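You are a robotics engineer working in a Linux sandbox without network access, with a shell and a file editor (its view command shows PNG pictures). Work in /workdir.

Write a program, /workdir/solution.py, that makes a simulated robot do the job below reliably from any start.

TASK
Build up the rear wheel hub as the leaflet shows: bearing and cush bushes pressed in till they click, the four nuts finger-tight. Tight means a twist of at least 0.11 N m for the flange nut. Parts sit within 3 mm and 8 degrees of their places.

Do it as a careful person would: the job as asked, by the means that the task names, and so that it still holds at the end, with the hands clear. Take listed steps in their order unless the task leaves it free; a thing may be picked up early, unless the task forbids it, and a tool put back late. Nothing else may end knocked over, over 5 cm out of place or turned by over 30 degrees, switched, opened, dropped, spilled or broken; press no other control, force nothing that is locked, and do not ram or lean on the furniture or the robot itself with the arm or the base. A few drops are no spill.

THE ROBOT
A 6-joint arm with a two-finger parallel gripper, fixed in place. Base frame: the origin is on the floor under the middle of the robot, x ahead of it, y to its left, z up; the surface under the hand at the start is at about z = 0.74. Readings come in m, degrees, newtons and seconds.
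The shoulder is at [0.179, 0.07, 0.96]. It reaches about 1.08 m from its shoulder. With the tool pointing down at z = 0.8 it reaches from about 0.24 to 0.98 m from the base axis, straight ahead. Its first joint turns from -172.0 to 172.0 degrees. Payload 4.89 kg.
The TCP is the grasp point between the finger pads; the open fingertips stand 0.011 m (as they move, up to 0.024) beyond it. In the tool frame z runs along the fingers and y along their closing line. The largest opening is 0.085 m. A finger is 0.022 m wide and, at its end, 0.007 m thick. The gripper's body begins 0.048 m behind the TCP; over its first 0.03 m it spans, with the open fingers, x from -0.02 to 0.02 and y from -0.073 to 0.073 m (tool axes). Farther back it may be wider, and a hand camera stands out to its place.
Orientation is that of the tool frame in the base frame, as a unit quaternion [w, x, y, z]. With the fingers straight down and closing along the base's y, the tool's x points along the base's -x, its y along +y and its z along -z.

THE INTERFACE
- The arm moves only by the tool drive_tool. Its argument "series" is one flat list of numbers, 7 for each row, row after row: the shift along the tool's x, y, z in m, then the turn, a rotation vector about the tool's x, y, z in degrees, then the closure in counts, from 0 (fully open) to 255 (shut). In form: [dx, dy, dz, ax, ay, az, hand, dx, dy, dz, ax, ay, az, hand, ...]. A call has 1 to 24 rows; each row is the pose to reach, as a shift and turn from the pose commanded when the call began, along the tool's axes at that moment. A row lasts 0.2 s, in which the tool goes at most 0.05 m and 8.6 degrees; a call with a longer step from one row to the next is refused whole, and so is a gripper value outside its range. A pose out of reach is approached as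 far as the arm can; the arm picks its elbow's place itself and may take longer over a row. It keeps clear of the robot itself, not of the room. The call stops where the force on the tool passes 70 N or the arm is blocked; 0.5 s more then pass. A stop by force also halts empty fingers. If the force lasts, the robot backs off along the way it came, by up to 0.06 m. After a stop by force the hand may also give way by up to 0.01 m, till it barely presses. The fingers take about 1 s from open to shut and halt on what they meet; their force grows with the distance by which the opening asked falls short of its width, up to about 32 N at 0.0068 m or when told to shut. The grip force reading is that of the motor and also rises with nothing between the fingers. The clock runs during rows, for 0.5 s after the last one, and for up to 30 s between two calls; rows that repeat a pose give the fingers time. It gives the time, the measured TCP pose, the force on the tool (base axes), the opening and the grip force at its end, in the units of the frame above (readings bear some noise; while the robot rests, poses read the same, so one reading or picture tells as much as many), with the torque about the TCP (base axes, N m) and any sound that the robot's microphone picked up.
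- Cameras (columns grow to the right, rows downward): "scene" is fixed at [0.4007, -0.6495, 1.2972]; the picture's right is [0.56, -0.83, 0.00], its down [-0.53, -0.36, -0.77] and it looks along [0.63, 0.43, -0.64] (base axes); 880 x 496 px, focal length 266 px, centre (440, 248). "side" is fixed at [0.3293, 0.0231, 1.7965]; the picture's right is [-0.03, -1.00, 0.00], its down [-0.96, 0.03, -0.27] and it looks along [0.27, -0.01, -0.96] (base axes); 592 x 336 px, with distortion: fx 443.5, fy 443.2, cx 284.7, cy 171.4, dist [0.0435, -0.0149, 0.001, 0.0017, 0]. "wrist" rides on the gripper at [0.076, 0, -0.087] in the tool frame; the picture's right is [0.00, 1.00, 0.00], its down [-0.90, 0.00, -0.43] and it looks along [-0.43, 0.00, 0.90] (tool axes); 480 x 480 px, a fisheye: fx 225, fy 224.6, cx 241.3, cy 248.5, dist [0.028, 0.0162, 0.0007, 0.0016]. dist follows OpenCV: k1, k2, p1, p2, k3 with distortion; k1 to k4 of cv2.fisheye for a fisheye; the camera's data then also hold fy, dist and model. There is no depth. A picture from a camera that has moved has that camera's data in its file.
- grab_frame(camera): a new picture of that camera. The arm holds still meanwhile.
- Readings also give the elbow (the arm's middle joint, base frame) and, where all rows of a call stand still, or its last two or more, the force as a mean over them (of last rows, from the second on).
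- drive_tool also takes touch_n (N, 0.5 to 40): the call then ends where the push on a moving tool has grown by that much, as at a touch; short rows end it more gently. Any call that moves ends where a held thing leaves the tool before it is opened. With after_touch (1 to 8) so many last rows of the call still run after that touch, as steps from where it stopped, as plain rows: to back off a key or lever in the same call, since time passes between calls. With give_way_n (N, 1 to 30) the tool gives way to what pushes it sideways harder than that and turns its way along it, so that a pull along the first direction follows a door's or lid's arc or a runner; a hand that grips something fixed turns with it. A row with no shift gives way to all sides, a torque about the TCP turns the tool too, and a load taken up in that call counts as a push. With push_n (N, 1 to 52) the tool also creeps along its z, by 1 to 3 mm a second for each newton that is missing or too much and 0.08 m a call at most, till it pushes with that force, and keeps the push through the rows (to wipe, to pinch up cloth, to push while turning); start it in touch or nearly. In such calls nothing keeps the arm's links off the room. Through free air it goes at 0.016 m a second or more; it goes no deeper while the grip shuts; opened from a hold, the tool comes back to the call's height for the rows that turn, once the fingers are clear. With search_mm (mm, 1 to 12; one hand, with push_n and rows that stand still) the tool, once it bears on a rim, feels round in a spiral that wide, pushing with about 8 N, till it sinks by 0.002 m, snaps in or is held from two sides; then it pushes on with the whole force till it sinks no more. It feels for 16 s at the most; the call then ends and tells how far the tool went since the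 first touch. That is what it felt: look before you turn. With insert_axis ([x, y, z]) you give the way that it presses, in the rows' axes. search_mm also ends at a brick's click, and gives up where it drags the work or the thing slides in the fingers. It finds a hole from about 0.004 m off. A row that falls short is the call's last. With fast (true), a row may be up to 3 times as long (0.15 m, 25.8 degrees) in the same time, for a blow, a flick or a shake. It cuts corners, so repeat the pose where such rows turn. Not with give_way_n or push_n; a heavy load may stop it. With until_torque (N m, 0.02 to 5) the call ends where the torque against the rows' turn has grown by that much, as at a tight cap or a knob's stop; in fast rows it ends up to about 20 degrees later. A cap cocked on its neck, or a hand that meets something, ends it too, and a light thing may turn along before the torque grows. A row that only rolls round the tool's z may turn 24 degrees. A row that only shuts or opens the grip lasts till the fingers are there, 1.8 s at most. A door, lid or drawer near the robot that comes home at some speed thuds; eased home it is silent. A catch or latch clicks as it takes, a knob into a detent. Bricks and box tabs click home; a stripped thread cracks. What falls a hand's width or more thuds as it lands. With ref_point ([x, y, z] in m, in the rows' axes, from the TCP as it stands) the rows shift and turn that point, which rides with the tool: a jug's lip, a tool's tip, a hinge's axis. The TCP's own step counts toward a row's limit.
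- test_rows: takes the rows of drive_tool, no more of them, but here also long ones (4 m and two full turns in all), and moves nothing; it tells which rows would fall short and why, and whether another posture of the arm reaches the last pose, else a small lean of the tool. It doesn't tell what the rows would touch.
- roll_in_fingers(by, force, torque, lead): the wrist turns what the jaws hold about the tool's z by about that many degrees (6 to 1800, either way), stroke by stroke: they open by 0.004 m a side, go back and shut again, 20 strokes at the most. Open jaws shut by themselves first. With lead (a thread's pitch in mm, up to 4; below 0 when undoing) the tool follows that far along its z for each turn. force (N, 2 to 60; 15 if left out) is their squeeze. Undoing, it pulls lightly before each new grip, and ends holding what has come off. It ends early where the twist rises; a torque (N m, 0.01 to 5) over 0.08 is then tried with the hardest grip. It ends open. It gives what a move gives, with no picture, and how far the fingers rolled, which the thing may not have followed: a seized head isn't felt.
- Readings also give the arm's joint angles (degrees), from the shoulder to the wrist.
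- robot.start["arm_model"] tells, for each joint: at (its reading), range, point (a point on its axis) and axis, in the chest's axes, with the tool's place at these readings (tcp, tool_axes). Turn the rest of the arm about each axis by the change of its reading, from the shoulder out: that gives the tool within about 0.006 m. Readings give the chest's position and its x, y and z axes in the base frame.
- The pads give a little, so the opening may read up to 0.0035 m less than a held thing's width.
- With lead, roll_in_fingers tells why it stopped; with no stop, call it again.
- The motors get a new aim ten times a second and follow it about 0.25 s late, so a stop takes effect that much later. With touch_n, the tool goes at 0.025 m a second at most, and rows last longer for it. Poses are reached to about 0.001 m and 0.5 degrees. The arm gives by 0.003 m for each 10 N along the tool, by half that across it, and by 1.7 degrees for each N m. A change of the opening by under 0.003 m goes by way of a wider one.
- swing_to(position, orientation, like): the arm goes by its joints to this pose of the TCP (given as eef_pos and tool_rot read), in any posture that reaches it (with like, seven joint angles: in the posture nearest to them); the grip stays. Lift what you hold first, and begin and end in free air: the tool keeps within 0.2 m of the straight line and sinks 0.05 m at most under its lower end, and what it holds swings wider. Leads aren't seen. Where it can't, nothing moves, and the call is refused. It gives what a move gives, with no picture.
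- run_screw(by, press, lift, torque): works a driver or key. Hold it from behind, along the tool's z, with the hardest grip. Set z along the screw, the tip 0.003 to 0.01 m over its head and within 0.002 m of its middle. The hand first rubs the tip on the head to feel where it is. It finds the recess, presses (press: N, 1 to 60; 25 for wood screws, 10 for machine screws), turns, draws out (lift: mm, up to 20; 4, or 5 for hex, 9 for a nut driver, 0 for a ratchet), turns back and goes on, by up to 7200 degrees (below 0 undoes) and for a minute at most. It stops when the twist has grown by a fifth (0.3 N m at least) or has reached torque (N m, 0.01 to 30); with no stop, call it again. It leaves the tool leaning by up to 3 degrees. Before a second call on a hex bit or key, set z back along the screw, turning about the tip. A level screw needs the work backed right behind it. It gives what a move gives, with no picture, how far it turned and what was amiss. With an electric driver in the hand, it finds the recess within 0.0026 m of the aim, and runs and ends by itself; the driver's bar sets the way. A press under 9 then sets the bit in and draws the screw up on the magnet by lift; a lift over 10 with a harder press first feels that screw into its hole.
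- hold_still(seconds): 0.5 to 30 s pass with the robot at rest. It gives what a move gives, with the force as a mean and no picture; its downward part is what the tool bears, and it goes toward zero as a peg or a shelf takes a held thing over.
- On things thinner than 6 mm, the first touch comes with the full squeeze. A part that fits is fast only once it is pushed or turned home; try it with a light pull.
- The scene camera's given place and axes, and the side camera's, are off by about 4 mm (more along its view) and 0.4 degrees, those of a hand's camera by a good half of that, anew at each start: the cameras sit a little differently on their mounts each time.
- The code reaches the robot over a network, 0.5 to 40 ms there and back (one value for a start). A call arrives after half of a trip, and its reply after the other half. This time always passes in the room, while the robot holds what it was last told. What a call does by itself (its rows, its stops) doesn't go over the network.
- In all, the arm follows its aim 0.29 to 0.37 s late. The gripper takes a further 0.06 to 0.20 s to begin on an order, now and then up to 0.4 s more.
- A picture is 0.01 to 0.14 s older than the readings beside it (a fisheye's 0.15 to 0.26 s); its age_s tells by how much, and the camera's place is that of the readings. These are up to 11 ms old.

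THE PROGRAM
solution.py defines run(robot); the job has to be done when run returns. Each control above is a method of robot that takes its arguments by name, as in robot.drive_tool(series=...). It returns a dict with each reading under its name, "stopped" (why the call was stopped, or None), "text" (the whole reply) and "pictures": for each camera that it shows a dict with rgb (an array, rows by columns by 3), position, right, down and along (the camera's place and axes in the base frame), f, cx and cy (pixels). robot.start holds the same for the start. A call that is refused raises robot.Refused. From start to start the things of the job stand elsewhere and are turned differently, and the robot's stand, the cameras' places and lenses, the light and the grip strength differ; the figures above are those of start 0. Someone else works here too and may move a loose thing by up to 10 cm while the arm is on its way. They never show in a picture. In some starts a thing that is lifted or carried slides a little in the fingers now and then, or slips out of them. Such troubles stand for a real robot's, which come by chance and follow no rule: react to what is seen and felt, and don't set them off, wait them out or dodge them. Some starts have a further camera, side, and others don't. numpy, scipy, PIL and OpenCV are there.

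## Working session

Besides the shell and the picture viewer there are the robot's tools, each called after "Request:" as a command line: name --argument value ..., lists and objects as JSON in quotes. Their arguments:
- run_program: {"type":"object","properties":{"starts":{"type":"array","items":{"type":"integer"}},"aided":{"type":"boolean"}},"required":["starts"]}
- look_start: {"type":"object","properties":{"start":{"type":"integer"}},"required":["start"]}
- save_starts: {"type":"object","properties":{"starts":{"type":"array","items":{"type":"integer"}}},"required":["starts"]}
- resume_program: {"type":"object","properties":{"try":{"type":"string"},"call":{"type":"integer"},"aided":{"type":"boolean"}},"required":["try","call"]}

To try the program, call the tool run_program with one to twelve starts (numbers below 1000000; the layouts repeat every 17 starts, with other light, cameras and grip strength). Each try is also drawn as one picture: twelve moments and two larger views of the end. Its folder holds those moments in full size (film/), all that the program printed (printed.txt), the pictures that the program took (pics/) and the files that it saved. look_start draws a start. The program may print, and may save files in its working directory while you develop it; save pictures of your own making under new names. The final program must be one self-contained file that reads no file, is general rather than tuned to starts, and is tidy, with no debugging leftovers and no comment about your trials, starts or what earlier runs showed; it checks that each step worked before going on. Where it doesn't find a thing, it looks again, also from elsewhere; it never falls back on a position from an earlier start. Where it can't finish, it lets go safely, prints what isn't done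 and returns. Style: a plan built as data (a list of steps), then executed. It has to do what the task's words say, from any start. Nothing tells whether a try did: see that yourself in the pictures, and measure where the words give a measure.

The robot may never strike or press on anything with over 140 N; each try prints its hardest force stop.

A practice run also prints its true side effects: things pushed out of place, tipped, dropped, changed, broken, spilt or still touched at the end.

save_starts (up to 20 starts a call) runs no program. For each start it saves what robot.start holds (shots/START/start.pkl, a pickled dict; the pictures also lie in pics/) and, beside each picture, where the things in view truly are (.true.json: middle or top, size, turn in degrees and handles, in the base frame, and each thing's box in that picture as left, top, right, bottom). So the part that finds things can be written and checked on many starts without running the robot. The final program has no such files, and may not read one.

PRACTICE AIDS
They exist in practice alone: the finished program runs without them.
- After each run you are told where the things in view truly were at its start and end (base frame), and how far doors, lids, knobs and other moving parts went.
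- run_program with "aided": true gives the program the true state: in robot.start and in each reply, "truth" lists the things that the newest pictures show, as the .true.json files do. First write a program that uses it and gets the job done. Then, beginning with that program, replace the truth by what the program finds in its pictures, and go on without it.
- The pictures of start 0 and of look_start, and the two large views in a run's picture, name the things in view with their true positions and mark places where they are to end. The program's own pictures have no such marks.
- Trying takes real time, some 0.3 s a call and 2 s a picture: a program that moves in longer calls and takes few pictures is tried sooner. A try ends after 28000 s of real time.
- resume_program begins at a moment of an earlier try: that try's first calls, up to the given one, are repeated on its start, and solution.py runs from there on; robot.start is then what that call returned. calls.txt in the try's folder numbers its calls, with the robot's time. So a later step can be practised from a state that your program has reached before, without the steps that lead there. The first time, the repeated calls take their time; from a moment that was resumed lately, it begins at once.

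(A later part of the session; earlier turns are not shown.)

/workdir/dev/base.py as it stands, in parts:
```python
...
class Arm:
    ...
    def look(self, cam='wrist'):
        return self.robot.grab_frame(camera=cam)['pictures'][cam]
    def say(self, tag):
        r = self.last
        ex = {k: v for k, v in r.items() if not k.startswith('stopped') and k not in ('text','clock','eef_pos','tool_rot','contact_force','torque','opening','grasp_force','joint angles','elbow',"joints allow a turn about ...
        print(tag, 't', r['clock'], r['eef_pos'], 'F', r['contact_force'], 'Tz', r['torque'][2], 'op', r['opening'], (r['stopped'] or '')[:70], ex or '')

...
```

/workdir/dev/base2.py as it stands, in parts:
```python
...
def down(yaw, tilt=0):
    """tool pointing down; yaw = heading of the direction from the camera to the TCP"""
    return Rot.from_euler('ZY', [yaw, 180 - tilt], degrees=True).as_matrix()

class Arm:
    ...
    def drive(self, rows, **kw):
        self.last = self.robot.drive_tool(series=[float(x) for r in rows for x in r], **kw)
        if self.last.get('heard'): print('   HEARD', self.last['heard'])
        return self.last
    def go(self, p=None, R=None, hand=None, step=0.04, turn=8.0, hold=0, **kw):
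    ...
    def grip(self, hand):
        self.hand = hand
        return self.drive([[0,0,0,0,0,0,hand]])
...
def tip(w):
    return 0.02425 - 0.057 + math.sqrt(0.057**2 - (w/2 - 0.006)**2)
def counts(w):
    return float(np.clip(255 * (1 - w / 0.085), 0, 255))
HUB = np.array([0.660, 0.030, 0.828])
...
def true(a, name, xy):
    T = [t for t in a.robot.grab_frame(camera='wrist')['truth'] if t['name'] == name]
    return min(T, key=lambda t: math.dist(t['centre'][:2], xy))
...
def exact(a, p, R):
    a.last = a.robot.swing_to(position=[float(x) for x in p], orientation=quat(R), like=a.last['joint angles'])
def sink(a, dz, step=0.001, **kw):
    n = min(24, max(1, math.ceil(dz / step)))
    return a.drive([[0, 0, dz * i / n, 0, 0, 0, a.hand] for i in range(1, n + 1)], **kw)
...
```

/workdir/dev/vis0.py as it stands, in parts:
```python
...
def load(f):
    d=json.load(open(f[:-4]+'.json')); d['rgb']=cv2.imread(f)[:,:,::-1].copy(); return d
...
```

Request:
resume_program --try "012_start0" --call 184 --aided true

```text
start 0: the program ran to its end; ended at 313 s after 68 calls; force stops 0; side effects: none; picture: runs/015_start0/film.png
truly, at the start (base frame, m): distance tube middle [0.573, 0.119, 0.762], turned 179.0 degrees; sprocket carrier middle [0.508, -0.167, 0.761], turned 142.0 degrees; bright drive sprocket middle [0.653, 0.28, 0.757], turned -101.0 degrees; axle collar middle [0.8, 0.02, 0.75], turned -29.0 degrees; wheel bearing middle [0.532, -0.003, 0.746], turned 23.0 degrees; cush bush middle [0.632, -0.287, 0.752], turned 141.0 degrees; cush bush middle [0.639, -0.094, 0.752], turned -60.0 degrees; cush bush middle [0.538, -0.29, 0.752], turned 73.0 degrees; cush bush middle [0.687, -0.324, 0.752], turned 177.0 degrees; flange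 nut middle [0.796, 0.222, 0.746], turned 138.0 degrees; flange nut middle [0.824, 0.332, 0.746], turned 76.0 degrees; flange nut middle [0.854, 0.273, 0.746], turned -118.0 degrees; flange nut middle [0.719, -0.157, 0.746], turned -147.0 degrees; red-ringed bright gear middle [0.56, -0.495, 0.748], turned -90.0 degrees; blue-ringed bright gear middle [0.65, -0.415, 0.748], turned -90.0 degrees
truly, at the end (base frame, m): sprocket carrier middle [0.66, 0.03, 0.833], turned -180.0 degrees; bright drive sprocket middle [0.66, 0.03, 0.841], turned -90.0 degrees; axle collar middle [0.8, 0.02, 0.75], turned -29.0 degrees; flange nut middle [0.796, 0.222, 0.746], turned 138.0 degrees; flange nut middle [0.824, 0.332, 0.746], turned 76.0 degrees; flange nut middle [0.854, 0.273, 0.746], turned -118.0 degrees; flange nut middle [0.719, -0.157, 0.746], turned -147.0 degrees; hub leaflet middle [0.941, 0.03, 0.873], turned -90.0 degrees; sprocket board middle [0.653, 0.28, 0.747], turned -101.0 degrees; blue-ringed bright gear middle [0.65, -0.415, 0.748], turned -90.0 degrees; red-ringed dark gear middle [0.74, -0.415, 0.748], turned -90.0 degrees
gripped 228.2 [0.6596, 0.0299, 0.8672] [-0.02, -0.14, -0.14] [0.18, -0.03, -0.07] 
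side 0 229.5 [0.6595, 0.0299, 0.8672] [2.53, 1.59, 0.03] [0.1, -0.05, -0.01] 
side 1 230.8 [0.6595, 0.0299, 0.8672] [2.91, 1.63, 0.07] [-0.16, -0.07, 0.03] 
side 2 232.1 [0.6593, 0.0299, 0.8672] [4.54, -0.38, 0.16] [0.05, -0.08, -0.02] 
side 3 233.4 [0.6588, 0.0297, 0.8669] [5.69, 0.95, 0.04] [0.08, -0.08, 0.05] 
side 4 234.7 [0.6587, 0.0298, 0.8669] [8.67, -0.98, -0.23] [0.03, -0.18, 0.1] 
open 236.4 [0.6587, 0.0298, 0.8669] [0.17, -0.15, 0.04] [0.0, 0.01, 0.03] 
boss 3 242.0 [0.6599, 0.0457, 0.8738] [0.5, 0.7, 0.0] [0.0, -0.03, 0.04] 
boss 10 243.4 [0.6598, 0.0457, 0.8738] [-0.8, -0.8, 1.1] [0.02, -0.01, 0.01] 
boss 20 245.2 [0.6593, 0.0455, 0.8739] [0.7, 0.8, 1.3] [-0.03, -0.01, 0.01] 
boss 35 247.6 [0.6596, 0.0453, 0.8739] [-1.8, 2.0, 3.5] [0.02, 0.0, 0.01] 
over 20 252.3 [0.6929, 0.0303, 0.8679] [0.2, 0.2, 0.7] [0.02, 0.01, 0.01] 
over 20 257.3 [0.6248, 0.0299, 0.8679] [-0.2, -0.1, 2.1] [-0.02, -0.01, -0.02] 
over 20 262.2 [0.6602, 0.0638, 0.8679] [-0.6, 0.3, 1.3] [0.03, -0.05, -0.03] 
over 20 267.0 [0.6594, -0.0027, 0.868] [-1.1, -0.6, 1.2] [-0.01, 0.01, -0.02] 
gripped 272.6 [0.6594, 0.0296, 0.8672] [-2.08, -1.26, 0.22] [0.03, 0.04, 0.03] 
side 0 273.9 [0.6594, 0.0296, 0.8672] [-3.74, -1.68, 2.44] [0.04, 0.05, 0.04] 
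side 1 275.2 [0.6594, 0.0296, 0.8672] [-2.42, -3.56, 2.48] [0.06, 0.08, 0.02] 
side 2 276.5 [0.6596, 0.0298, 0.8672] [-3.83, -5.38, 0.2] [0.02, 0.06, 0.05] 
side 3 277.8 [0.6599, 0.0306, 0.867] [-1.58, -6.45, 0.05] [0.07, 0.03, 0.02] 
side 4 279.1 [0.6599, 0.0307, 0.867] [-2.67, -7.51, -0.02] [0.0, 0.04, 0.03] 
open 281.3 [0.6599, 0.0305, 0.867] [-0.14, -0.17, -0.02] [-0.02, -0.03, 0.01] 
boss 3 286.9 [0.6604, 0.0468, 0.874] [0.4, -0.2, 0.3] [0.02, 0.0, 0.01] 
boss 10 288.3 [0.6605, 0.0464, 0.874] [0.6, 0.6, 1.0] [0.0, 0.0, 0.02] 
boss 20 290.1 [0.6602, 0.0463, 0.874] [-0.2, 1.1, 0.9] [-0.02, 0.0, -0.01] 
boss 35 292.5 [0.6601, 0.0459, 0.874] [-1.3, 1.5, 2.9] [0.05, 0.01, 0.05] 
over 20 297.4 [0.6932, 0.0301, 0.868] [1.0, 0.2, 0.7] [-0.01, 0.03, 0.0] 
over 20 302.3 [0.6266, 0.0301, 0.8679] [0.2, -0.9, -0.1] [0.02, -0.01, 0.03] 
over 20 307.1 [0.6604, 0.0633, 0.868] [-0.5, -0.3, 0.4] [0.0, 0.03, 0.03] 
over 20 312.0 [0.6604, -0.0039, 0.868] [0.1, 0.3, 1.1] [0.0, -0.03, 0.01]
```

```bash
cd /workdir; cut -c1-210 runs/015_start0/printed.txt
```

```text
gripped 228.2 [0.6596, 0.0299, 0.8672] [-0.02, -0.14, -0.14] [0.18, -0.03, -0.07] 
side 0 229.5 [0.6595, 0.0299, 0.8672] [2.53, 1.59, 0.03] [0.1, -0.05, -0.01] 
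side 1 230.8 [0.6595, 0.0299, 0.8672] [2.91, 1.63, 0.07] [-0.16, -0.07, 0.03] 
side 2 232.1 [0.6593, 0.0299, 0.8672] [4.54, -0.38, 0.16] [0.05, -0.08, -0.02] 
side 3 233.4 [0.6588, 0.0297, 0.8669] [5.69, 0.95, 0.04] [0.08, -0.08, 0.05] 
side 4 234.7 [0.6587, 0.0298, 0.8669] [8.67, -0.98, -0.23] [0.03, -0.18, 0.1] 
open 236.4 [0.6587, 0.0298, 0.8669] [0.17, -0.15, 0.04] [0.0, 0.01, 0.03] 
boss 3 242.0 [0.6599, 0.0457, 0.8738] [0.5, 0.7, 0.0] [0.0, -0.03, 0.04] 
boss 10 243.4 [0.6598, 0.0457, 0.8738] [-0.8, -0.8, 1.1] [0.02, -0.01, 0.01] 
boss 20 245.2 [0.6593, 0.0455, 0.8739] [0.7, 0.8, 1.3] [-0.03, -0.01, 0.01] 
boss 35 247.6 [0.6596, 0.0453, 0.8739] [-1.8, 2.0, 3.5] [0.02, 0.0, 0.01] 
over 20 252.3 [0.6929, 0.0303, 0.8679] [0.2, 0.2, 0.7] [0.02, 0.01, 0.01] 
over 20 257.3 [0.6248, 0.0299, 0.8679] [-0.2, -0.1, 2.1] [-0.02, -0.01, -0.02] 
over 20 262.2 [0.6602, 0.0638, 0.8679] [-0.6, 0.3, 1.3] [0.03, -0.05, -0.03] 
over 20 267.0 [0.6594, -0.0027, 0.868] [-1.1, -0.6, 1.2] [-0.01, 0.01, -0.02] 
gripped 272.6 [0.6594, 0.0296, 0.8672] [-2.08, -1.26, 0.22] [0.03, 0.04, 0.03] 
side 0 273.9 [0.6594, 0.0296, 0.8672] [-3.74, -1.68, 2.44] [0.04, 0.05, 0.04] 
side 1 275.2 [0.6594, 0.0296, 0.8672] [-2.42, -3.56, 2.48] [0.06, 0.08, 0.02] 
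side 2 276.5 [0.6596, 0.0298, 0.8672] [-3.83, -5.38, 0.2] [0.02, 0.06, 0.05] 
side 3 277.8 [0.6599, 0.0306, 0.867] [-1.58, -6.45, 0.05] [0.07, 0.03, 0.02] 
side 4 279.1 [0.6599, 0.0307, 0.867] [-2.67, -7.51, -0.02] [0.0, 0.04, 0.03] 
open 281.3 [0.6599, 0.0305, 0.867] [-0.14, -0.17, -0.02] [-0.02, -0.03, 0.01] 
boss 3 286.9 [0.6604, 0.0468, 0.874] [0.4, -0.2, 0.3] [0.02, 0.0, 0.01] 
boss 10 288.3 [0.6605, 0.0464, 0.874] [0.6, 0.6, 1.0] [0.0, 0.0, 0.02] 
boss 20 290.1 [0.6602, 0.0463, 0.874] [-0.2, 1.1, 0.9] [-0.02, 0.0, -0.01] 
boss 35 292.5 [0.6601, 0.0459, 0.874] [-1.3, 1.5, 2.9] [0.05, 0.01, 0.05] 
over 20 297.4 [0.6932, 0.0301, 0.868] [1.0, 0.2, 0.7] [-0.01, 0.03, 0.0] 
over 20 302.3 [0.6266, 0.0301, 0.8679] [0.2, -0.9, -0.1] [0.02, -0.01, 0.03] 
over 20 307.1 [0.6604, 0.0633, 0.868] [-0.5, -0.3, 0.4] [0.0, 0.03, 0.03] 
over 20 312.0 [0.6604, -0.0039, 0.868] [0.1, 0.3, 1.1] [0.0, -0.03, 0.01] 
```

```bash
cd /workdir && cat dev/base2.py > solution.py && cat >> solution.py <<'EOF'
def run(robot):
    a = Arm(robot, counts(0.056))
    R = down(0)
    def rep(tag):
        r = a.last
        print(tag, r['clock'], r['eef_pos'], r.get('mean force', r['contact_force']), r['torque'], r.get('heard', ''))
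        return r.get('heard', '')
    def poke(tag, off, z, forces):
        H = HUB + [off[0], off[1], 0]; H[2] = z + 0.02425
        a.go(H + [0, 0, 0.004], R)
        for f in forces:
            sink(a, 0.024, 0.002, touch_n=f)
            if rep('%s %g' % (tag, f)): return True
        a.go(H + [0, 0, 0.012])
    for d in ([0.001, 0, 0], [0, 0.001, 0]):
        a.hand = counts(0.056)
        p = np.array([0.66, 0.03, 0.845 + tip(0.044)])
        a.go(p + [0, 0, 0.012], R)
        exact(a, p, R)
        a.grip(255); rep('gripped')
        for i in range(2, 9):
            a.drive([[x * i for x in d] + [0, 0, 0, 255]] * 3)
            if rep('side %d' % i): break
            a.drive([[-x * i for x in d] + [0, 0, 0, 255]])
            if a.last.get('heard'): rep('back'); break
        a.grip(counts(0.056)); rep('open')
        a.go(p + [0, 0, 0.02], R); a.grip(255); rep('clear')
        a.last = robot.hold_still(seconds=2); rep('wait')
        if poke('boss', (0, 0.016), 0.8495, (3, 10, 20, 35)): continue
        for off in ((0.033, 0), (-0.033, 0), (0, 0.033), (0, -0.033)):
            a.go(HUB + [off[0], off[1], 0.056], R)
            poke('over', off, 0.8438, (20,))
EOF
```

```text
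(no output)
```

Request:
resume_program --try "012_start0" --call 184 --aided true

```text
start 0: the program ran to its end; ended at 318 s after 70 calls; force stops 1, the hardest at 99 N; side effects: none; picture: runs/016_start0/film.png
truly, at the start (base frame, m): distance tube middle [0.573, 0.119, 0.762], turned 179.0 degrees; sprocket carrier middle [0.508, -0.167, 0.761], turned 142.0 degrees; bright drive sprocket middle [0.653, 0.28, 0.757], turned -101.0 degrees; axle collar middle [0.8, 0.02, 0.75], turned -29.0 degrees; wheel bearing middle [0.532, -0.003, 0.746], turned 23.0 degrees; cush bush middle [0.632, -0.287, 0.752], turned 141.0 degrees; cush bush middle [0.639, -0.094, 0.752], turned -60.0 degrees; cush bush middle [0.538, -0.29, 0.752], turned 73.0 degrees; cush bush middle [0.687, -0.324, 0.752], turned 177.0 degrees; flange nut middle [0.796, 0.222, 0.746], turned 138.0 degrees; flange nut middle [0.824, 0.332, 0.746], turned 76.0 degrees; flange nut middle [0.854, 0.273, 0.746], turned -118.0 degrees; flange nut middle [0.719, -0.157, 0.746], turned -147.0 degrees; red-ringed bright gear middle [0.56, -0.495, 0.748], turned -90.0 degrees; blue-ringed bright gear middle [0.65, -0.415, 0.748], turned -90.0 degrees
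truly, at the end (base frame, m): sprocket carrier middle [0.66, 0.03, 0.833], turned -180.0 degrees; bright drive sprocket middle [0.66, 0.031, 0.841], turned -89.0 degrees; axle collar middle [0.8, 0.02, 0.75], turned -29.0 degrees; flange nut middle [0.796, 0.222, 0.746], turned 138.0 degrees; flange nut middle [0.824, 0.332, 0.746], turned 76.0 degrees; flange nut middle [0.854, 0.273, 0.746], turned -118.0 degrees; flange nut middle [0.719, -0.157, 0.746], turned -147.0 degrees; hub leaflet middle [0.941, 0.03, 0.873], turned -90.0 degrees; sprocket board middle [0.653, 0.28, 0.747], turned -101.0 degrees; blue-ringed bright gear middle [0.65, -0.415, 0.748], turned -90.0 degrees; red-ringed dark gear middle [0.74, -0.415, 0.748], turned -90.0 degrees
 [-0.1, -0.05, 0.04] 
side 2 229.5 [0.6589, 0.0299, 0.867] [5.01, 0.68, 0.32] [-0.12, -0.09, 0.08] 
side 3 231.7 [0.6588, 0.0299, 0.867] [6.63, 1.31, -0.22] [-0.01, -0.13, 0.09] 
side 4 233.9 [0.6587, 0.0299, 0.867] [7.67, -1.51, 0.62] [0.03, -0.12, 0.08] 
   HEARD pop
side 5 236.2 [0.6585, 0.0301, 0.8671] [11.26, -2.42, -0.16] [-0.02, -0.23, 0.05] pop
open 237.9 [0.6586, 0.03, 0.867] [-0.1, -0.12, 0.12] [-0.02, -0.03, 0.05] 
clear 240.5 [0.6565, 0.0304, 0.8869] [0.06, 0.33, 0.16] [0.0, -0.01, 0.01] 
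wait 243.0 [0.6565, 0.0304, 0.8869] [0.07, -0.05, -0.02] [0.01, -0.02, 0.01] 
boss 3 245.3 [0.6602, 0.0454, 0.8737] [-0.2, 0.4, -0.6] [0.0, 0.01, -0.05] 
boss 10 246.6 [0.6602, 0.0454, 0.8737] [-1.3, -0.1, 1.0] [-0.04, -0.01, -0.02] 
boss 20 248.4 [0.6603, 0.0454, 0.8737] [0.5, 0.1, 1.0] [-0.01, 0.02, -0.01] 
boss 35 250.8 [0.6603, 0.0454, 0.8737] [-0.6, 0.3, 3.2] [0.01, 0.02, 0.0] 
   HEARD pop
over 20 255.7 [0.6945, 0.0284, 0.8677] [-1.1, 0.3, 1.7] [0.06, 0.01, -0.01] pop
   HEARD snap, snap
over 20 259.8 [0.6295, 0.0288, 0.8738] [0.5, -1.2, 1.1] [-0.01, -0.06, 0.01] 
over 20 264.9 [0.661, 0.0631, 0.8678] [0.0, -0.1, 0.9] [-0.01, 0.0, -0.02] 
over 20 269.9 [0.6592, -0.0036, 0.8681] [0.3, 0.6, 0.4] [-0.03, -0.04, -0.01] 
gripped 275.4 [0.6596, 0.0301, 0.8669] [0.11, 0.24, 0.02] [-0.05, 0.02, -0.01] 
side 2 276.6 [0.6597, 0.0302, 0.8669] [-4.22, -4.83, 2.54] [0.07, 0.13, 0.01] 
side 3 278.9 [0.6597, 0.0304, 0.8669] [-2.24, -7.04, -0.05] [0.02, 0.05, -0.01] 
side 4 281.1 [0.6596, 0.0304, 0.8671] [-3.19, -10.52, -0.14] [0.03, 0.1, 0.01] 
   HEARD pop
back 282.0 [0.6596, 0.0302, 0.867] [-4.9, -1.4, 1.4] [-0.03, 0.02, -0.01] pop
open 284.2 [0.6596, 0.0302, 0.867] [-0.11, -0.14, -0.07] [0.01, -0.02, 0.02] 
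clear 286.8 [0.6603, 0.0296, 0.8877] [-0.12, -0.01, -0.13] [0.01, -0.01, 0.02] 
wait 289.3 [0.6603, 0.0296, 0.8877] [0.19, 0.14, 0.08] [0.01, -0.01, 0.0] 
boss 3 291.6 [0.66, 0.0472, 0.874] [-0.3, 0.5, 0.1] [0.02, -0.01, 0.0] 
boss 10 292.9 [0.6603, 0.0467, 0.874] [0.1, 0.2, 0.4] [0.03, 0.0, 0.04] 
boss 20 294.7 [0.6603, 0.0467, 0.874] [-0.5, 0.5, 2.0] [-0.01, -0.03, 0.02] 
boss 35 297.1 [0.6606, 0.0464, 0.8739] [-1.1, 0.2, 3.1] [0.02, 0.05, 0.01] 
over 20 302.2 [0.6935, 0.0298, 0.8679] [0.6, 0.6, 1.3] [0.02, 0.03, -0.01] 
   HEARD snap
over 20 307.4 [0.6264, 0.0302, 0.8679] [-0.2, 0.1, 0.1] [0.03, -0.02, 0.01] 
over 20 312.4 [0.6603, 0.064, 0.8679] [-0.2, -1.0, 1.2] [-0.01, -0.08, 0.01] 
over 20 317.3 [0.6599, -0.0043, 0.8678] [0.3, 0.0, 2.1] [0.0, 0.01, 0.01]
```

```bash
cd /workdir && python3 - <<'EOF'
import json,glob,pickle,numpy as np,math
for s in range(17):
    st=pickle.load(open(f'shots/{s}/start.pkl','rb'))
    T={}
    for f in glob.glob(f'shots/{s}/pics/*.true.json'):
        for t in json.load(open(f))['things']:
            T[(t['name'],tuple(t['centre']))]=t
    L=[t for t in T.values() if t['name']=='hub leaflet']
    parts=[t for t in T.values() if any(k in t['name'] for k in ('tube','bearing','bush','sprocket','nut','collar')) and 'board' not in t['name']]
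    r=[math.hypot(*t['centre'][:2]) for t in parts]; b=[math.degrees(math.atan2(t['centre'][1],t['centre'][0])) for t in parts]
    print(s, st['eef_pos'], 'sh',st['arm_model'][1]['point'] if isinstance(st['arm_model'],list) else '', 'J',st['joint angles'], 'leaf',[(t['centre'][:2],t['yaw']) for t in L], 'n',len(parts),'r %.2f-%.2f b %d..%d'%(min(r),max(r),min(b),max(b)), list(st['pictures']))
print(st['arm_model'])
print(st['text'][:1500])
EOF
```

```text
0 [0.3624, -0.2474, 1.021] sh  J [-59.3, -15.0, 0.0, 120.9, 105.9, 90.0, -59.3] leaf [] n 13 r 0.53-0.90 b -28..23 ['scene', 'wrist', 'side']
1 [0.3414, -0.4679, 1.0794] sh  J [-73.2, 5.7, 0.0, 93.3, 99.0, 90.0, -73.2] leaf [] n 13 r 0.47-0.90 b -67..-18 ['scene', 'wrist', 'side']
2 [0.5078, -0.2385, 1.0263] sh  J [-43.3, 2.0, 0.0, 105.3, 107.3, 90.1, -43.3] leaf [] n 13 r 0.66-0.95 b -25..16 ['scene', 'wrist', 'side']
3 [0.3165, -0.4912, 1.1083] sh  J [-76.4, 6.3, 0.0, 88.4, 94.7, 90.0, -76.4] leaf [] n 13 r 0.49-0.99 b -67..-18 ['scene', 'wrist', 'side']
4 [0.5385, -0.2261, 1.1221] sh  J [-39.9, 2.8, 0.0, 90.2, 93.0, 90.0, -40.0] leaf [] n 12 r 0.60-0.90 b -87..-28 ['scene', 'wrist', 'side']
5 [0.3006, -0.451, 1.0408] sh  J [-77.1, 2.0, 0.0, 103.1, 105.1, 90.0, -77.1] leaf [] n 13 r 0.44-0.85 b -73..-24 ['scene', 'wrist', 'side']
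6 [0.04, -0.6116, 1.0337] sh  J [-104.5, 15.9, 0.0, 87.9, 103.8, 90.0, -104.5] leaf [] n 13 r 0.50-0.87 b -79..-25 ['scene', 'wrist', 'side']
7 [0.3754, -0.383, 1.0747] sh  J [-66.2, -1.1, 0.0, 101.2, 100.1, 90.0, -66.3] leaf [] n 13 r 0.58-0.88 b -77..-22 ['scene', 'wrist', 'side']
8 [0.1983, -0.5586, 1.0962] sh  J [-89.6, 9.4, 0.0, 86.6, 96.0, 90.0, -89.6] leaf [] n 13 r 0.63-0.90 b -71..-22 ['scene', 'wrist', 'side']
9 [0.4267, -0.3137, 1.1208] sh  J [-56.7, -3.8, 0.0, 96.9, 93.1, 90.0, -56.7] leaf [] n 13 r 0.50-0.91 b -39..14 ['scene', 'wrist', 'side']
10 [-0.1079, -0.7683, 1.0547] sh  J [-112.1, 41.8, 0.0, 45.3, 87.1, 90.0, -112.1] leaf [] n 13 r 0.64-1.04 b -82..-36 ['scene', 'wrist', 'side']
11 [0.4584, -0.0119, 1.0234] sh  J [-21.4, -13.9, 0.0, 119.7, 105.9, 90.0, -21.4] leaf [] n 13 r 0.62-1.12 b 4..49 ['scene', 'wrist', 'side']
12 [0.5905, 0.1143, 1.0227] sh  J [-2.1, 7.0, 0.0, 100.3, 107.3, 90.0, -2.0] leaf [] n 13 r 0.64-0.96 b -23..21 ['scene', 'wrist', 'side']
13 [0.5157, -0.0405, 1.0269] sh  J [-22.1, -5.1, 0.0, 112.1, 107.0, 90.0, -22.2] leaf [] n 13 r 0.58-0.99 b -71..-20 ['scene', 'wrist', 'side']
14 [0.5219, -0.2538, 1.0594] sh  J [-43.5, 3.6, 0.0, 98.6, 102.1, 90.0, -43.5] leaf [] n 13 r 0.45-0.89 b -73..-14 ['scene', 'wrist', 'side']
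15 [0.0547, -0.6074, 1.0933] sh  J [-103.3, 13.9, 0.0, 81.6, 95.5, 90.0, -103.3] leaf [] n 13 r 0.54-0.98 b -67..-19 ['scene', 'wrist', 'side']
16 [0.4691, 0.3725, 1.055] sh  J [28.3, 7.3, 0.0, 95.1, 102.4, 90.0, 28.3] leaf [([0.632, 0.69], -40.0)] n 13 r 0.53-0.87 b 10..64 ['scene', 'wrist', 'side']
{'at': [28.28, 7.3, 0.0, 95.15, 102.42, 89.97, 28.25], 'range': [[-170.0, 170.0], [-95.0, 112.0], [0.0, 0.0], [2.0, 164.0], [-66.0, 273.0], [-170.0, 170.0], [-175.0, 175.0]], 'point': [[0.06, 0.0, 0.0], [-0.0054, 0.1215, 0.0], [-0.0054, 0.1215, 0.0], [0.1043, 0.0318, 0.4216], [0.4414, 0.2131, 0.337], [0.3812, 0.3249, 0.337], [0.4692, 0.3723, 0.237]], 'axis': [[0.0, 0.0, 1.0], [-0.4737, 0.8807, 0.0], [0.0, 0.0, 0.0], [-0.4737, 0.8807, 0.0], [0.4737, -0.8807, 0.0], [-0.8807, -0.4737, 0.0004], [-0.0006, 0.0002, -1.0]], 'slides': [False, False, False, False, False, False, False], 'tcp': [0.4691, 0.3723, 0.0949], 'tool_axes': [[-1.0, -0.0004, 0.0006], [-0.0004, 1.0, 0.0002], [-0.0006, 0.0002, -1.0]]}
clock: 0.0
eef_pos: [0.4691, 0.3725, 1.055]
tool_rot: [0.0, 0.0, 1.0, 0.0]
contact_force: [-0.3, -0.3, -0.3]
torque: [-0.01, 0.02, 0.02]
opening: 0.0853
grasp_force: 0.1
joint angles: [28.3, 7.3, 0.0, 95.1, 102.4, 90.0, 28.3]
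elbow: [0.104, 0.0337, 1.3823]
chest position: [0.0, -0.0, 0.9601]
chest axes: [[1.0, 0.0002, 0.0], [-0.0002, 1.0, 0.0], [0.0, 0.0, 1.0]]
```

```bash
cd /workdir && python3 - <<'EOF'
import json,glob
z=set()
for f in glob.glob('shots/*/pics/*.true.json'):
    for t in json.load(open(f))['things']:
        if 'bush' in t['name'] or 'sprocket' in t['name']: z.add((t['name'],tuple(t['foot_top_z'])))
print(z)
EOF
cat dev/base.py > solution.py && cat >> solution.py <<'EOF'

def run(robot):
    a = Arm(robot)
    b0 = math.degrees(math.atan2(a.p[1], a.p[0]))
    B = [-65, -30, 5, 40]
    if b0 > -12: B = B[::-1]
    a.go([a.p[0], a.p[1], 1.10])
    for b in B:
        d = np.array([math.cos(math.radians(b)), math.sin(math.radians(b)), 0])
        a.go(d * 0.55 + [0, 0, 1.10], down(b, 20), step=0.049, turn=8.4, hold=1)
        a.look()
        if a.last['stopped']: a.say('view')
EOF
```

```text
{('bright drive sprocket', (0.754, 0.76)), ('sprocket carrier', (0.74, 0.782)), ('sprocket board', (0.74, 0.754)), ('cush bush', (0.74, 0.764))}
```

Request:
run_program --starts '[17,18,19,20,21,22,23,24,25,26,27,28]'

```text
start 17: the program ran to its end; ended at 10 s after 9 calls; force stops 0; side effects: none; picture: runs/017_start17/film.png
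truly, at the start (base frame, m): distance tube middle [0.573, 0.119, 0.762], turned 179.0 degrees; sprocket carrier middle [0.508, -0.167, 0.761], turned 142.0 degrees; bright drive sprocket middle [0.653, 0.279, 0.757], turned -101.0 degrees; axle collar middle [0.8, 0.02, 0.75], turned -29.0 degrees; wheel bearing middle [0.532, -0.003, 0.746], turned 23.0 degrees; cush bush middle [0.632, -0.287, 0.752], turned 141.0 degrees; cush bush middle [0.639, -0.094, 0.752], turned -60.0 degrees; cush bush middle [0.538, -0.29, 0.752], turned 73.0 degrees; cush bush middle [0.687, -0.324, 0.752], turned 177.0 degrees; flange nut middle [0.796, 0.221, 0.746], turned 138.0 degrees; flange nut middle [0.824, 0.332, 0.746], turned 76.0 degrees; flange nut middle [0.854, 0.273, 0.746], turned -118.0 degrees; flange nut middle [0.719, -0.157, 0.746], turned -147.0 degrees; sprocket board middle [0.653, 0.279, 0.747], turned -101.0 degrees
truly, at the end (base frame, m): distance tube middle [0.573, 0.119, 0.762], turned 179.0 degrees; sprocket carrier middle [0.508, -0.167, 0.761], turned 142.0 degrees; bright drive sprocket middle [0.653, 0.279, 0.757], turned -101.0 degrees; axle collar middle [0.8, 0.02, 0.75], turned -29.0 degrees; wheel bearing middle [0.532, -0.003, 0.746], turned 23.0 degrees; cush bush middle [0.632, -0.287, 0.752], turned 141.0 degrees; cush bush middle [0.639, -0.094, 0.752], turned -60.0 degrees; cush bush middle [0.538, -0.29, 0.752], turned 73.0 degrees; cush bush middle [0.687, -0.324, 0.752], turned 177.0 degrees; flange nut middle [0.796, 0.221, 0.746], turned 138.0 degrees; flange nut middle [0.824, 0.332, 0.746], turned 76.0 degrees; flange nut middle [0.854, 0.273, 0.746], turned -118.0 degrees; flange nut middle [0.719, -0.157, 0.746], turned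 -147.0 degrees

start 18: the program ran to its end; ended at 11 s after 9 calls; force stops 0; side effects: none; picture: runs/017_start18/film.png
truly, at the start (base frame, m): distance tube middle [0.345, -0.835, 0.762], turned -142.0 degrees; sprocket carrier middle [0.39, -0.728, 0.761], turned -157.0 degrees; bright drive sprocket middle [0.546, -0.267, 0.757], turned -147.0 degrees; axle collar middle [0.593, -0.592, 0.75], turned 72.0 degrees; wheel bearing middle [0.626, -0.554, 0.746], turned -49.0 degrees; cush bush middle [0.232, -0.407, 0.752], turned -166.0 degrees; cush bush middle [0.261, -0.569, 0.752], turned -154.0 degrees; cush bush middle [0.347, -0.605, 0.752], turned 66.0 degrees; cush bush middle [0.336, -0.509, 0.752], turned -43.0 degrees; flange nut middle [0.778, -0.259, 0.746], turned -86.0 degrees; flange nut middle [0.608, -0.463, 0.746], turned -24.0 degrees; flange nut middle [0.366, -0.43, 0.746], turned -46.0 degrees; flange nut middle [0.658, -0.42, 0.746], turned -58.0 degrees; sprocket board middle [0.546, -0.267, 0.747], turned -147.0 degrees; indicator bulb middle [0.75, -0.007, 0.762], turned -135.0 degrees
truly, at the end (base frame, m): distance tube middle [0.345, -0.835, 0.762], turned -142.0 degrees; sprocket carrier middle [0.39, -0.728, 0.761], turned -157.0 degrees; bright drive sprocket middle [0.546, -0.267, 0.757], turned -147.0 degrees; axle collar middle [0.593, -0.592, 0.75], turned 72.0 degrees; wheel bearing middle [0.626, -0.554, 0.746], turned -49.0 degrees; cush bush middle [0.232, -0.407, 0.752], turned -166.0 degrees; cush bush middle [0.261, -0.569, 0.752], turned -154.0 degrees; cush bush middle [0.347, -0.605, 0.752], turned 66.0 degrees; cush bush middle [0.336, -0.509, 0.752], turned -43.0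 degrees; flange nut middle [0.778, -0.259, 0.746], turned -86.0 degrees; flange nut middle [0.608, -0.463, 0.746], turned -24.0 degrees; flange nut middle [0.366, -0.43, 0.746], turned -46.0 degrees; flange nut middle [0.658, -0.42, 0.746], turned -58.0 degrees

start 19: the program ran to its end; ended at 11 s after 9 calls; force stops 0; side effects: none; picture: runs/017_start19/film.png
truly, at the start (base frame, m): distance tube middle [0.774, -0.214, 0.762], turned -150.0 degrees; sprocket carrier middle [0.885, -0.233, 0.761], turned -69.0 degrees; bright drive sprocket middle [0.708, 0.207, 0.757], turned -62.0 degrees; axle collar middle [0.749, -0.153, 0.75], turned 135.0 degrees; wheel bearing middle [0.94, -0.111, 0.746], turned 96.0 degrees; cush bush middle [0.644, -0.232, 0.752], turned -23.0 degrees; cush bush middle [0.951, -0.042, 0.752], turned -23.0 degrees; cush bush middle [0.658, 0.029, 0.752], turned 4.0 degrees; cush bush middle [0.808, -0.388, 0.752], turned 90.0 degrees; flange nut middle [0.908, 0.079, 0.746], turned -124.0 degrees; flange nut middle [0.867, 0.257, 0.746], turned 140.0 degrees; flange nut middle [0.904, 0.132, 0.746], turned 63.0 degrees; flange nut middle [0.865, 0.204, 0.746], turned 39.0 degrees; sprocket board middle [0.708, 0.207, 0.747], turned -62.0 degrees
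truly, at the end (base frame, m): distance tube middle [0.774, -0.214, 0.762], turned -150.0 degrees; sprocket carrier middle [0.885, -0.233, 0.761], turned -69.0 degrees; bright drive sprocket middle [0.708, 0.207, 0.757], turned -62.0 degrees; axle collar middle [0.749, -0.153, 0.75], turned 135.0 degrees; wheel bearing middle [0.94, -0.111, 0.746], turned 96.0 degrees; cush bush middle [0.644, -0.232, 0.752], turned -23.0 degrees; cush bush middle [0.951, -0.042, 0.752], turned -23.0 degrees; cush bush middle [0.658, 0.029, 0.752], turned 4.0 degrees; cush bush middle [0.808, -0.388, 0.752], turned 90.0 degrees; flange nut middle [0.908, 0.079, 0.746], turned -124.0 degrees; flange nut middle [0.867, 0.257, 0.746], turned 140.0 degrees; flange nut middle [0.904, 0.132, 0.746], turned 63.0 degrees; flange nut middle [0.865, 0.204, 0.746], turned 39.0 degrees

start 20: the program ran to its end; ended at 11 s after 9 calls; force stops 0; side effects: none; picture: runs/017_start20/film.png
truly, at the start (base frame, m): distance tube middle [0.437, -0.33, 0.762], turned 15.0 degrees; sprocket carrier middle [0.427, -0.629, 0.761], turned -111.0 degrees; bright drive sprocket middle [0.661, -0.298, 0.757], turned -136.0 degrees; axle collar middle [0.284, -0.554, 0.75], turned -64.0 degrees; wheel bearing middle [0.391, -0.418, 0.746], turned -87.0 degrees; cush bush middle [0.387, -0.311, 0.752], turned -8.0 degrees; cush bush middle [0.308, -0.728, 0.752], turned 7.0 degrees; cush bush middle [0.59, -0.565, 0.752], turned -142.0 degrees; cush bush middle [0.22, -0.433, 0.752], turned 138.0 degrees; flange nut middle [0.889, -0.432, 0.746], turned 147.0 degrees; flange nut middle [0.921, -0.308, 0.746], turned 25.0 degrees; flange nut middle [0.66, -0.486, 0.746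], turned -21.0 degrees; flange nut middle [0.543, -0.341, 0.746], turned 56.0 degrees; sprocket board middle [0.661, -0.298, 0.747], turned -136.0 degrees
truly, at the end (base frame, m): distance tube middle [0.437, -0.33, 0.762], turned 15.0 degrees; sprocket carrier middle [0.427, -0.629, 0.761], turned -111.0 degrees; bright drive sprocket middle [0.661, -0.298, 0.757], turned -136.0 degrees; axle collar middle [0.284, -0.554, 0.75], turned -64.0 degrees; wheel bearing middle [0.391, -0.418, 0.746], turned -87.0 degrees; cush bush middle [0.387, -0.311, 0.752], turned -8.0 degrees; cush bush middle [0.308, -0.728, 0.752], turned 7.0 degrees; cush bush middle [0.59, -0.565, 0.752], turned -142.0 degrees; cush bush middle [0.22, -0.433, 0.752], turned 138.0 degrees; flange nut middle [0.889, -0.432, 0.746], turned 147.0 degrees; flange nut middle [0.921, -0.308, 0.746], turned 25.0 degrees; flange nut middle [0.66, -0.486, 0.746], turned -21.0 degrees; flange nut middle [0.543, -0.341, 0.746], turned 56.0 degrees

start 21: the program ran to its end; ended at 10 s after 9 calls; force stops 0; side effects: none; picture: runs/017_start21/film.png
truly, at the start (base frame, m): distance tube middle [0.28, -0.616, 0.762], turned -9.0 degrees; sprocket carrier middle [0.238, -0.731, 0.761], turned -110.0 degrees; bright drive sprocket middle [0.545, -0.441, 0.757], turned -127.0 degrees; axle collar middle [0.029, -0.604, 0.75], turned -44.0 degrees; wheel bearing middle [0.126, -0.824, 0.746], turned -142.0 degrees; cush bush middle [0.338, -0.684, 0.752], turned -79.0 degrees; cush bush middle [0.29, -0.847, 0.752], turned -152.0 degrees; cush bush middle [0.487, -0.703, 0.752], turned 100.0 degrees; cush bush middle [0.163, -0.632, 0.752], turned -5.0 degrees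; flange nut middle [0.801, -0.502, 0.746], turned 8.0 degrees; flange nut middle [0.72, -0.395, 0.746], turned -142.0 degrees; flange nut middle [0.295, -0.535, 0.746], turned -178.0 degrees; flange nut middle [0.427, -0.726, 0.746], turned -58.0 degrees
truly, at the end (base frame, m): distance tube middle [0.28, -0.616, 0.762], turned -9.0 degrees; sprocket carrier middle [0.238, -0.731, 0.761], turned -110.0 degrees; bright drive sprocket middle [0.545, -0.441, 0.757], turned -127.0 degrees; axle collar middle [0.029, -0.604, 0.75], turned -44.0 degrees; wheel bearing middle [0.126, -0.824, 0.746], turned -142.0 degrees; cush bush middle [0.338, -0.684, 0.752], turned -79.0 degrees; cush bush middle [0.29, -0.847, 0.752], turned -152.0 degrees; cush bush middle [0.487, -0.703, 0.752], turned 100.0 degrees; cush bush middle [0.163, -0.632, 0.752], turned -5.0 degrees; flange nut middle [0.801, -0.502, 0.746], turned 8.0 degrees; flange nut middle [0.72, -0.395, 0.746], turned -142.0 degrees; flange nut middle [0.295, -0.535, 0.746], turned -178.0 degrees; flange nut middle [0.427, -0.726, 0.746], turned -58.0 degrees

start 22: the program ran to its end; ended at 11 s after 9 calls; force stops 0; side effects: none; picture: runs/017_start22/film.png
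truly, at the start (base frame, m): distance tube middle [0.523, -0.625, 0.762], turned -41.0 degrees; sprocket carrier middle [0.363, -0.562, 0.761], turned -38.0 degrees; bright drive sprocket middle [0.723, -0.327, 0.757], turned -132.0 degrees; axle collar middle [0.189, -0.639, 0.75], turned -82.0 degrees; wheel bearing middle [0.376, -0.708, 0.746], turned 55.0 degrees; cush bush middle [0.41, -0.379, 0.752], turned -94.0 degrees; cush bush middle [0.581, -0.283, 0.752], turned 121.0 degrees; cush bush middle [0.324, -0.295, 0.752], turned 110.0 degrees; cush bush middle [0.284, -0.637, 0.752], turned -81.0 degrees; flange nut middle [0.698, -0.492, 0.746], turned 126.0 degrees; flange nut middle [0.461, -0.315, 0.746], turned 37.0 degrees; flange nut middle [0.453, -0.504, 0.746], turned 46.0 degrees; flange nut middle [0.449, -0.417, 0.746], turned -40.0 degrees; blue-ringed bright gear middle [0.237, -0.753, 0.748], turned -135.0 degrees; red-ringed dark gear middle [0.301, -0.817, 0.748], turned -135.0 degrees
truly, at the end (base frame, m): distance tube middle [0.523, -0.625, 0.762], turned -41.0 degrees; sprocket carrier middle [0.363, -0.562, 0.761], turned -38.0 degrees; bright drive sprocket middle [0.723, -0.327, 0.757], turned -132.0 degrees; axle collar middle [0.189, -0.639, 0.75], turned -82.0 degrees; wheel bearing middle [0.376, -0.708, 0.746], turned 55.0 degrees; cush bush middle [0.41, -0.379, 0.752], turned -94.0 degrees; cush bush middle [0.581, -0.283, 0.752], turned 121.0 degrees; cush bush middle [0.324, -0.295, 0.752], turned 110.0 degrees; cush bush middle [0.284, -0.637, 0.752], turned -81.0 degrees; flange nut middle [0.698, -0.492, 0.746], turned 126.0 degrees; flange nut middle [0.461, -0.315, 0.746], turned 37.0 degrees; flange nut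 middle [0.453, -0.504, 0.746], turned 46.0 degrees; flange nut middle [0.449, -0.417, 0.746], turned -40.0 degrees

start 23: the program ran to its end; ended at 11 s after 9 calls; force stops 0; side effects: none; picture: runs/017_start23/film.png
truly, at the start (base frame, m): distance tube middle [0.43, -0.427, 0.762], turned 36.0 degrees; sprocket carrier middle [0.362, -0.779, 0.761], turned -141.0 degrees; bright drive sprocket middle [0.544, -0.345, 0.757], turned -140.0 degrees; axle collar middle [0.566, -0.61, 0.75], turned -116.0 degrees; wheel bearing middle [0.231, -0.597, 0.746], turned 56.0 degrees; cush bush middle [0.465, -0.741, 0.752], turned -173.0 degrees; cush bush middle [0.099, -0.557, 0.752], turned -157.0 degrees; cush bush middle [0.247, -0.43, 0.752], turned 98.0 degrees; cush bush middle [0.337, -0.633, 0.752], turned 172.0 degrees; flange nut middle [0.741, -0.361, 0.746], turned -142.0 degrees; flange nut middle [0.58, -0.482, 0.746], turned -129.0 degrees; flange nut middle [0.555, -0.654, 0.746], turned 48.0 degrees; flange nut middle [0.341, -0.408, 0.746], turned 137.0 degrees; sprocket board middle [0.544, -0.345, 0.747], turned -140.0 degrees; indicator bulb middle [0.714, -0.042, 0.762], turned -135.0 degrees
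truly, at the end (base frame, m): distance tube middle [0.43, -0.427, 0.762], turned 36.0 degrees; sprocket carrier middle [0.362, -0.779, 0.761], turned -141.0 degrees; bright drive sprocket middle [0.544, -0.345, 0.757], turned -140.0 degrees; axle collar middle [0.566, -0.61, 0.75], turned -116.0 degrees; wheel bearing middle [0.231, -0.597, 0.746], turned 56.0 degrees; cush bush middle [0.465, -0.741, 0.752], turned -173.0 degrees; cush bush middle [0.099, -0.557, 0.752], turned -157.0 degrees; cush bush middle [0.247, -0.43, 0.752], turned 98.0 degrees; cush bush middle [0.337, -0.633, 0.752], turned 172.0 degrees; flange nut middle [0.741, -0.361, 0.746], turned -142.0 degrees; flange nut middle [0.58, -0.482, 0.746], turned -129.0 degrees; flange nut middle [0.555, -0.654, 0.746], turned 48.0 degrees; flange nut middle [0.341, -0.408, 0.746], turned 137.0 degrees

start 24: the program ran to its end; ended at 11 s after 9 calls; force stops 0; side effects: none; picture: runs/017_start24/film.png
truly, at the start (base frame, m): distance tube middle [0.365, -0.484, 0.762], turned 122.0 degrees; sprocket carrier middle [0.368, -0.754, 0.761], turned -144.0 degrees; bright drive sprocket middle [0.562, -0.356, 0.757], turned -126.0 degrees; axle collar middle [0.518, -0.666, 0.75], turned -165.0 degrees; wheel bearing middle [0.564, -0.59, 0.746], turned -36.0 degrees; cush bush middle [0.409, -0.414, 0.752], turned -28.0 degrees; cush bush middle [0.249, -0.842, 0.752], turned -161.0 degrees; cush bush middle [0.241, -0.777, 0.752], turned -122.0 degrees; cush bush middle [0.195, -0.85, 0.752], turned -114.0 degrees; flange nut middle [0.791, -0.347, 0.746], turned 40.0 degrees; flange nut middle [0.683, -0.51, 0.746], turned 46.0 degrees; flange nut middle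 [0.691, -0.28, 0.746], turned -52.0 degrees; flange nut middle [0.724, -0.335, 0.746], turned 14.0 degrees
truly, at the end (base frame, m): distance tube middle [0.365, -0.484, 0.762], turned 122.0 degrees; sprocket carrier middle [0.368, -0.754, 0.761], turned -144.0 degrees; bright drive sprocket middle [0.562, -0.356, 0.757], turned -126.0 degrees; axle collar middle [0.518, -0.666, 0.75], turned -165.0 degrees; wheel bearing middle [0.564, -0.59, 0.746], turned -36.0 degrees; cush bush middle [0.409, -0.414, 0.752], turned -28.0 degrees; cush bush middle [0.249, -0.842, 0.752], turned -161.0 degrees; cush bush middle [0.241, -0.777, 0.752], turned -122.0 degrees; cush bush middle [0.195, -0.85, 0.752], turned -114.0 degrees; flange nut middle [0.791, -0.347, 0.746], turned 40.0 degrees; flange nut middle [0.683, -0.51, 0.746], turned 46.0 degrees; flange nut middle [0.691, -0.28, 0.746], turned -52.0 degrees; flange nut middle [0.724, -0.335, 0.746], turned 14.0 degrees

start 25: the program ran to its end; ended at 11 s after 9 calls; force stops 0; side effects: none; picture: runs/017_start25/film.png
truly, at the start (base frame, m): distance tube middle [0.574, -0.674, 0.762], turned 161.0 degrees; sprocket carrier middle [0.428, -0.77, 0.761], turned -134.0 degrees; bright drive sprocket middle [0.638, -0.397, 0.757], turned -128.0 degrees; axle collar middle [0.408, -0.597, 0.75], turned -29.0 degrees; wheel bearing middle [0.395, -0.661, 0.746], turned 54.0 degrees; cush bush middle [0.23, -0.67, 0.752], turned -70.0 degrees; cush bush middle [0.296, -0.66, 0.752], turned -142.0 degrees; cush bush middle [0.302, -0.801, 0.752], turned 12.0 degrees; cush bush middle [0.313, -0.542, 0.752], turned -14.0 degrees; flange nut middle [0.757, -0.481, 0.746],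 turned 103.0 degrees; flange nut middle [0.495, -0.657, 0.746], turned -175.0 degrees; flange nut middle [0.663, -0.588, 0.746], turned 31.0 degrees; flange nut middle [0.771, -0.321, 0.746], turned -32.0 degrees; indicator bulb middle [0.785, -0.042, 0.762], turned -135.0 degrees; sprocket board middle [0.638, -0.397, 0.747], turned -128.0 degrees; stop lamp bulb middle [0.824, -0.004, 0.765], turned -135.0 degrees
truly, at the end (base frame, m): distance tube middle [0.574, -0.674, 0.762], turned 161.0 degrees; sprocket carrier middle [0.428, -0.77, 0.761], turned -134.0 degrees; bright drive sprocket middle [0.638, -0.397, 0.757], turned -128.0 degrees; axle collar middle [0.408, -0.597, 0.75], turned -29.0 degrees; wheel bearing middle [0.395, -0.661, 0.746], turned 54.0 degrees; cush bush middle [0.23, -0.67, 0.752], turned -70.0 degrees; cush bush middle [0.296, -0.66, 0.752], turned -142.0 degrees; cush bush middle [0.302, -0.801, 0.752], turned 12.0 degrees; cush bush middle [0.313, -0.542, 0.752], turned -14.0 degrees; flange nut middle [0.757, -0.481, 0.746], turned 103.0 degrees; flange nut middle [0.495, -0.657, 0.746], turned -175.0 degrees; flange nut middle [0.663, -0.588, 0.746], turned 31.0 degrees; flange nut middle [0.771, -0.321, 0.746], turned -32.0 degrees

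start 26: the program ran to its end; ended at 11 s after 9 calls; force stops 0; side effects: none; picture: runs/017_start26/film.png
truly, at the start (base frame, m): distance tube middle [0.479, -0.356, 0.762], turned -106.0 degrees; sprocket carrier middle [0.736, -0.247, 0.761], turned -93.0 degrees; bright drive sprocket middle [0.545, 0.137, 0.757], turned -93.0 degrees; axle collar middle [0.808, -0.155, 0.75], turned -175.0 degrees; wheel bearing middle [0.503, -0.014, 0.746], turned 63.0 degrees; cush bush middle [0.589, -0.486, 0.752], turned 138.0 degrees; cush bush middle [0.642, -0.241, 0.752], turned 47.0 degrees; cush bush middle [0.678, -0.394, 0.752], turned -19.0 degrees; cush bush middle [0.815, -0.397, 0.752], turned -71.0 degrees; flange nut middle [0.716, 0.055, 0.746], turned -90.0 degrees; flange nut middle [0.807, -0.065, 0.746], turned 110.0 degrees; flange nut middle [0.7, 0.137, 0.746], turned -87.0 degrees; flange nut middle [0.5, -0.207, 0.746], turned 51.0 degrees
truly, at the end (base frame, m): distance tube middle [0.479, -0.356, 0.762], turned -106.0 degrees; sprocket carrier middle [0.736, -0.247, 0.761], turned -93.0 degrees; bright drive sprocket middle [0.545, 0.137, 0.757], turned -93.0 degrees; axle collar middle [0.808, -0.155, 0.75], turned -175.0 degrees; wheel bearing middle [0.503, -0.014, 0.746], turned 63.0 degrees; cush bush middle [0.589, -0.486, 0.752], turned 138.0 degrees; cush bush middle [0.642, -0.241, 0.752], turned 47.0 degrees; cush bush middle [0.678, -0.394, 0.752], turned -19.0 degrees; cush bush middle [0.815, -0.397, 0.752], turned -71.0 degrees; flange nut middle [0.716, 0.055, 0.746], turned -90.0 degrees; flange nut middle [0.807, -0.065, 0.746], turned 110.0 degrees; flange nut middle [0.7, 0.137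, 0.746], turned -87.0 degrees; flange nut middle [0.5, -0.207, 0.746], turned 51.0 degrees; indicator bulb middle [0.485, 0.475, 0.762], turned -90.0 degrees; stop lamp bulb middle [0.485, 0.53, 0.765], turned -90.0 degrees; indicator lens middle [0.575, 0.5, 0.765], turned -90.0 degrees

start 27: the program ran to its end; ended at 10 s after 9 calls; force stops 0; side effects: none; picture: runs/017_start27/film.png
truly, at the start (base frame, m): distance tube middle [0.519, -0.534, 0.762], turned 45.0 degrees; sprocket carrier middle [0.358, -0.861, 0.761], turned -120.0 degrees; bright drive sprocket middle [0.662, -0.496, 0.757], turned -135.0 degrees; axle collar middle [0.108, -0.867, 0.75], turned -174.0 degrees; wheel bearing middle [0.241, -0.736, 0.746], turned 20.0 degrees; cush bush middle [0.469, -0.787, 0.752], turned -83.0 degrees; cush bush middle [0.253, -0.65, 0.752], turned 136.0 degrees; cush bush middle [0.4, -0.503, 0.752], turned -43.0 degrees; cush bush middle [0.335, -0.701, 0.752], turned -165.0 degrees; flange nut middle [0.596, -0.668, 0.746], turned -128.0 degrees; flange nut middle [0.57, -0.713, 0.746], turned 29.0 degrees; flange nut middle [0.745, -0.585, 0.746], turned -107.0 degrees; flange nut middle [0.802, -0.655, 0.746], turned 100.0 degrees; red-ringed bright gear middle [0.011, -0.923, 0.748], turned -135.0 degrees
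truly, at the end (base frame, m): distance tube middle [0.519, -0.534, 0.762], turned 45.0 degrees; sprocket carrier middle [0.358, -0.861, 0.761], turned -120.0 degrees; bright drive sprocket middle [0.662, -0.496, 0.757], turned -135.0 degrees; axle collar middle [0.108, -0.867, 0.75], turned -174.0 degrees; wheel bearing middle [0.241, -0.736, 0.746], turned 20.0 degrees; cush bush middle [0.469, -0.787, 0.752], turned -83.0 degrees; cush bush middle [0.253, -0.65, 0.752], turned 136.0 degrees; cush bush middle [0.4, -0.503, 0.752], turned -43.0 degrees; cush bush middle [0.335, -0.701, 0.752], turned -165.0 degrees; flange nut middle [0.596, -0.668, 0.746], turned -128.0 degrees; flange nut middle [0.57, -0.713, 0.746], turned 29.0 degrees; flange nut middle [0.745, -0.585, 0.746], turned -107.0 degrees; flange nut middle [0.802, -0.655, 0.746], turned 100.0 degrees

start 28: the program ran to its end; ended at 10 s after 9 calls; force stops 0; side effects: none; picture: runs/017_start28/film.png
truly, at the start (base frame, m): distance tube middle [0.746, 0.387, 0.762], turned -171.0 degrees; sprocket carrier middle [0.939, 0.215, 0.761], turned -50.0 degrees; bright drive sprocket middle [0.517, 0.397, 0.757], turned -34.0 degrees; axle collar middle [0.777, 0.243, 0.75], turned -64.0 degrees; wheel bearing middle [1.089, 0.239, 0.746], turned -37.0 degrees; cush bush middle [0.688, 0.092, 0.752], turned 174.0 degrees; cush bush middle [0.811, 0.068, 0.752], turned -157.0 degrees; cush bush middle [0.799, 0.417, 0.752], turned 126.0 degrees; cush bush middle [0.796, 0.345, 0.752], turned -89.0 degrees; flange nut middle [0.418, 0.492, 0.746], turned -19.0 degrees; flange nut middle [0.699, 0.74, 0.746], turned 118.0 degrees; flange nut middle [0.587, 0.671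, 0.746], turned 7.0 degrees; flange nut middle [0.573, 0.226, 0.746], turned -38.0 degrees; sprocket board middle [0.517, 0.397, 0.747], turned -34.0 degrees
truly, at the end (base frame, m): distance tube middle [0.746, 0.387, 0.762], turned -171.0 degrees; sprocket carrier middle [0.939, 0.215, 0.761], turned -50.0 degrees; bright drive sprocket middle [0.517, 0.397, 0.757], turned -34.0 degrees; axle collar middle [0.777, 0.243, 0.75], turned -64.0 degrees; wheel bearing middle [1.089, 0.239, 0.746], turned -37.0 degrees; cush bush middle [0.688, 0.092, 0.752], turned 174.0 degrees; cush bush middle [0.811, 0.068, 0.752], turned -157.0 degrees; cush bush middle [0.799, 0.417, 0.752], turned 126.0 degrees; cush bush middle [0.796, 0.345, 0.752], turned -89.0 degrees; flange nut middle [0.418, 0.492, 0.746], turned -19.0 degrees; flange nut middle [0.699, 0.74, 0.746], turned 118.0 degrees; flange nut middle [0.587, 0.671, 0.746], turned 7.0 degrees; flange nut middle [0.573, 0.226, 0.746], turned -38.0 degrees
```

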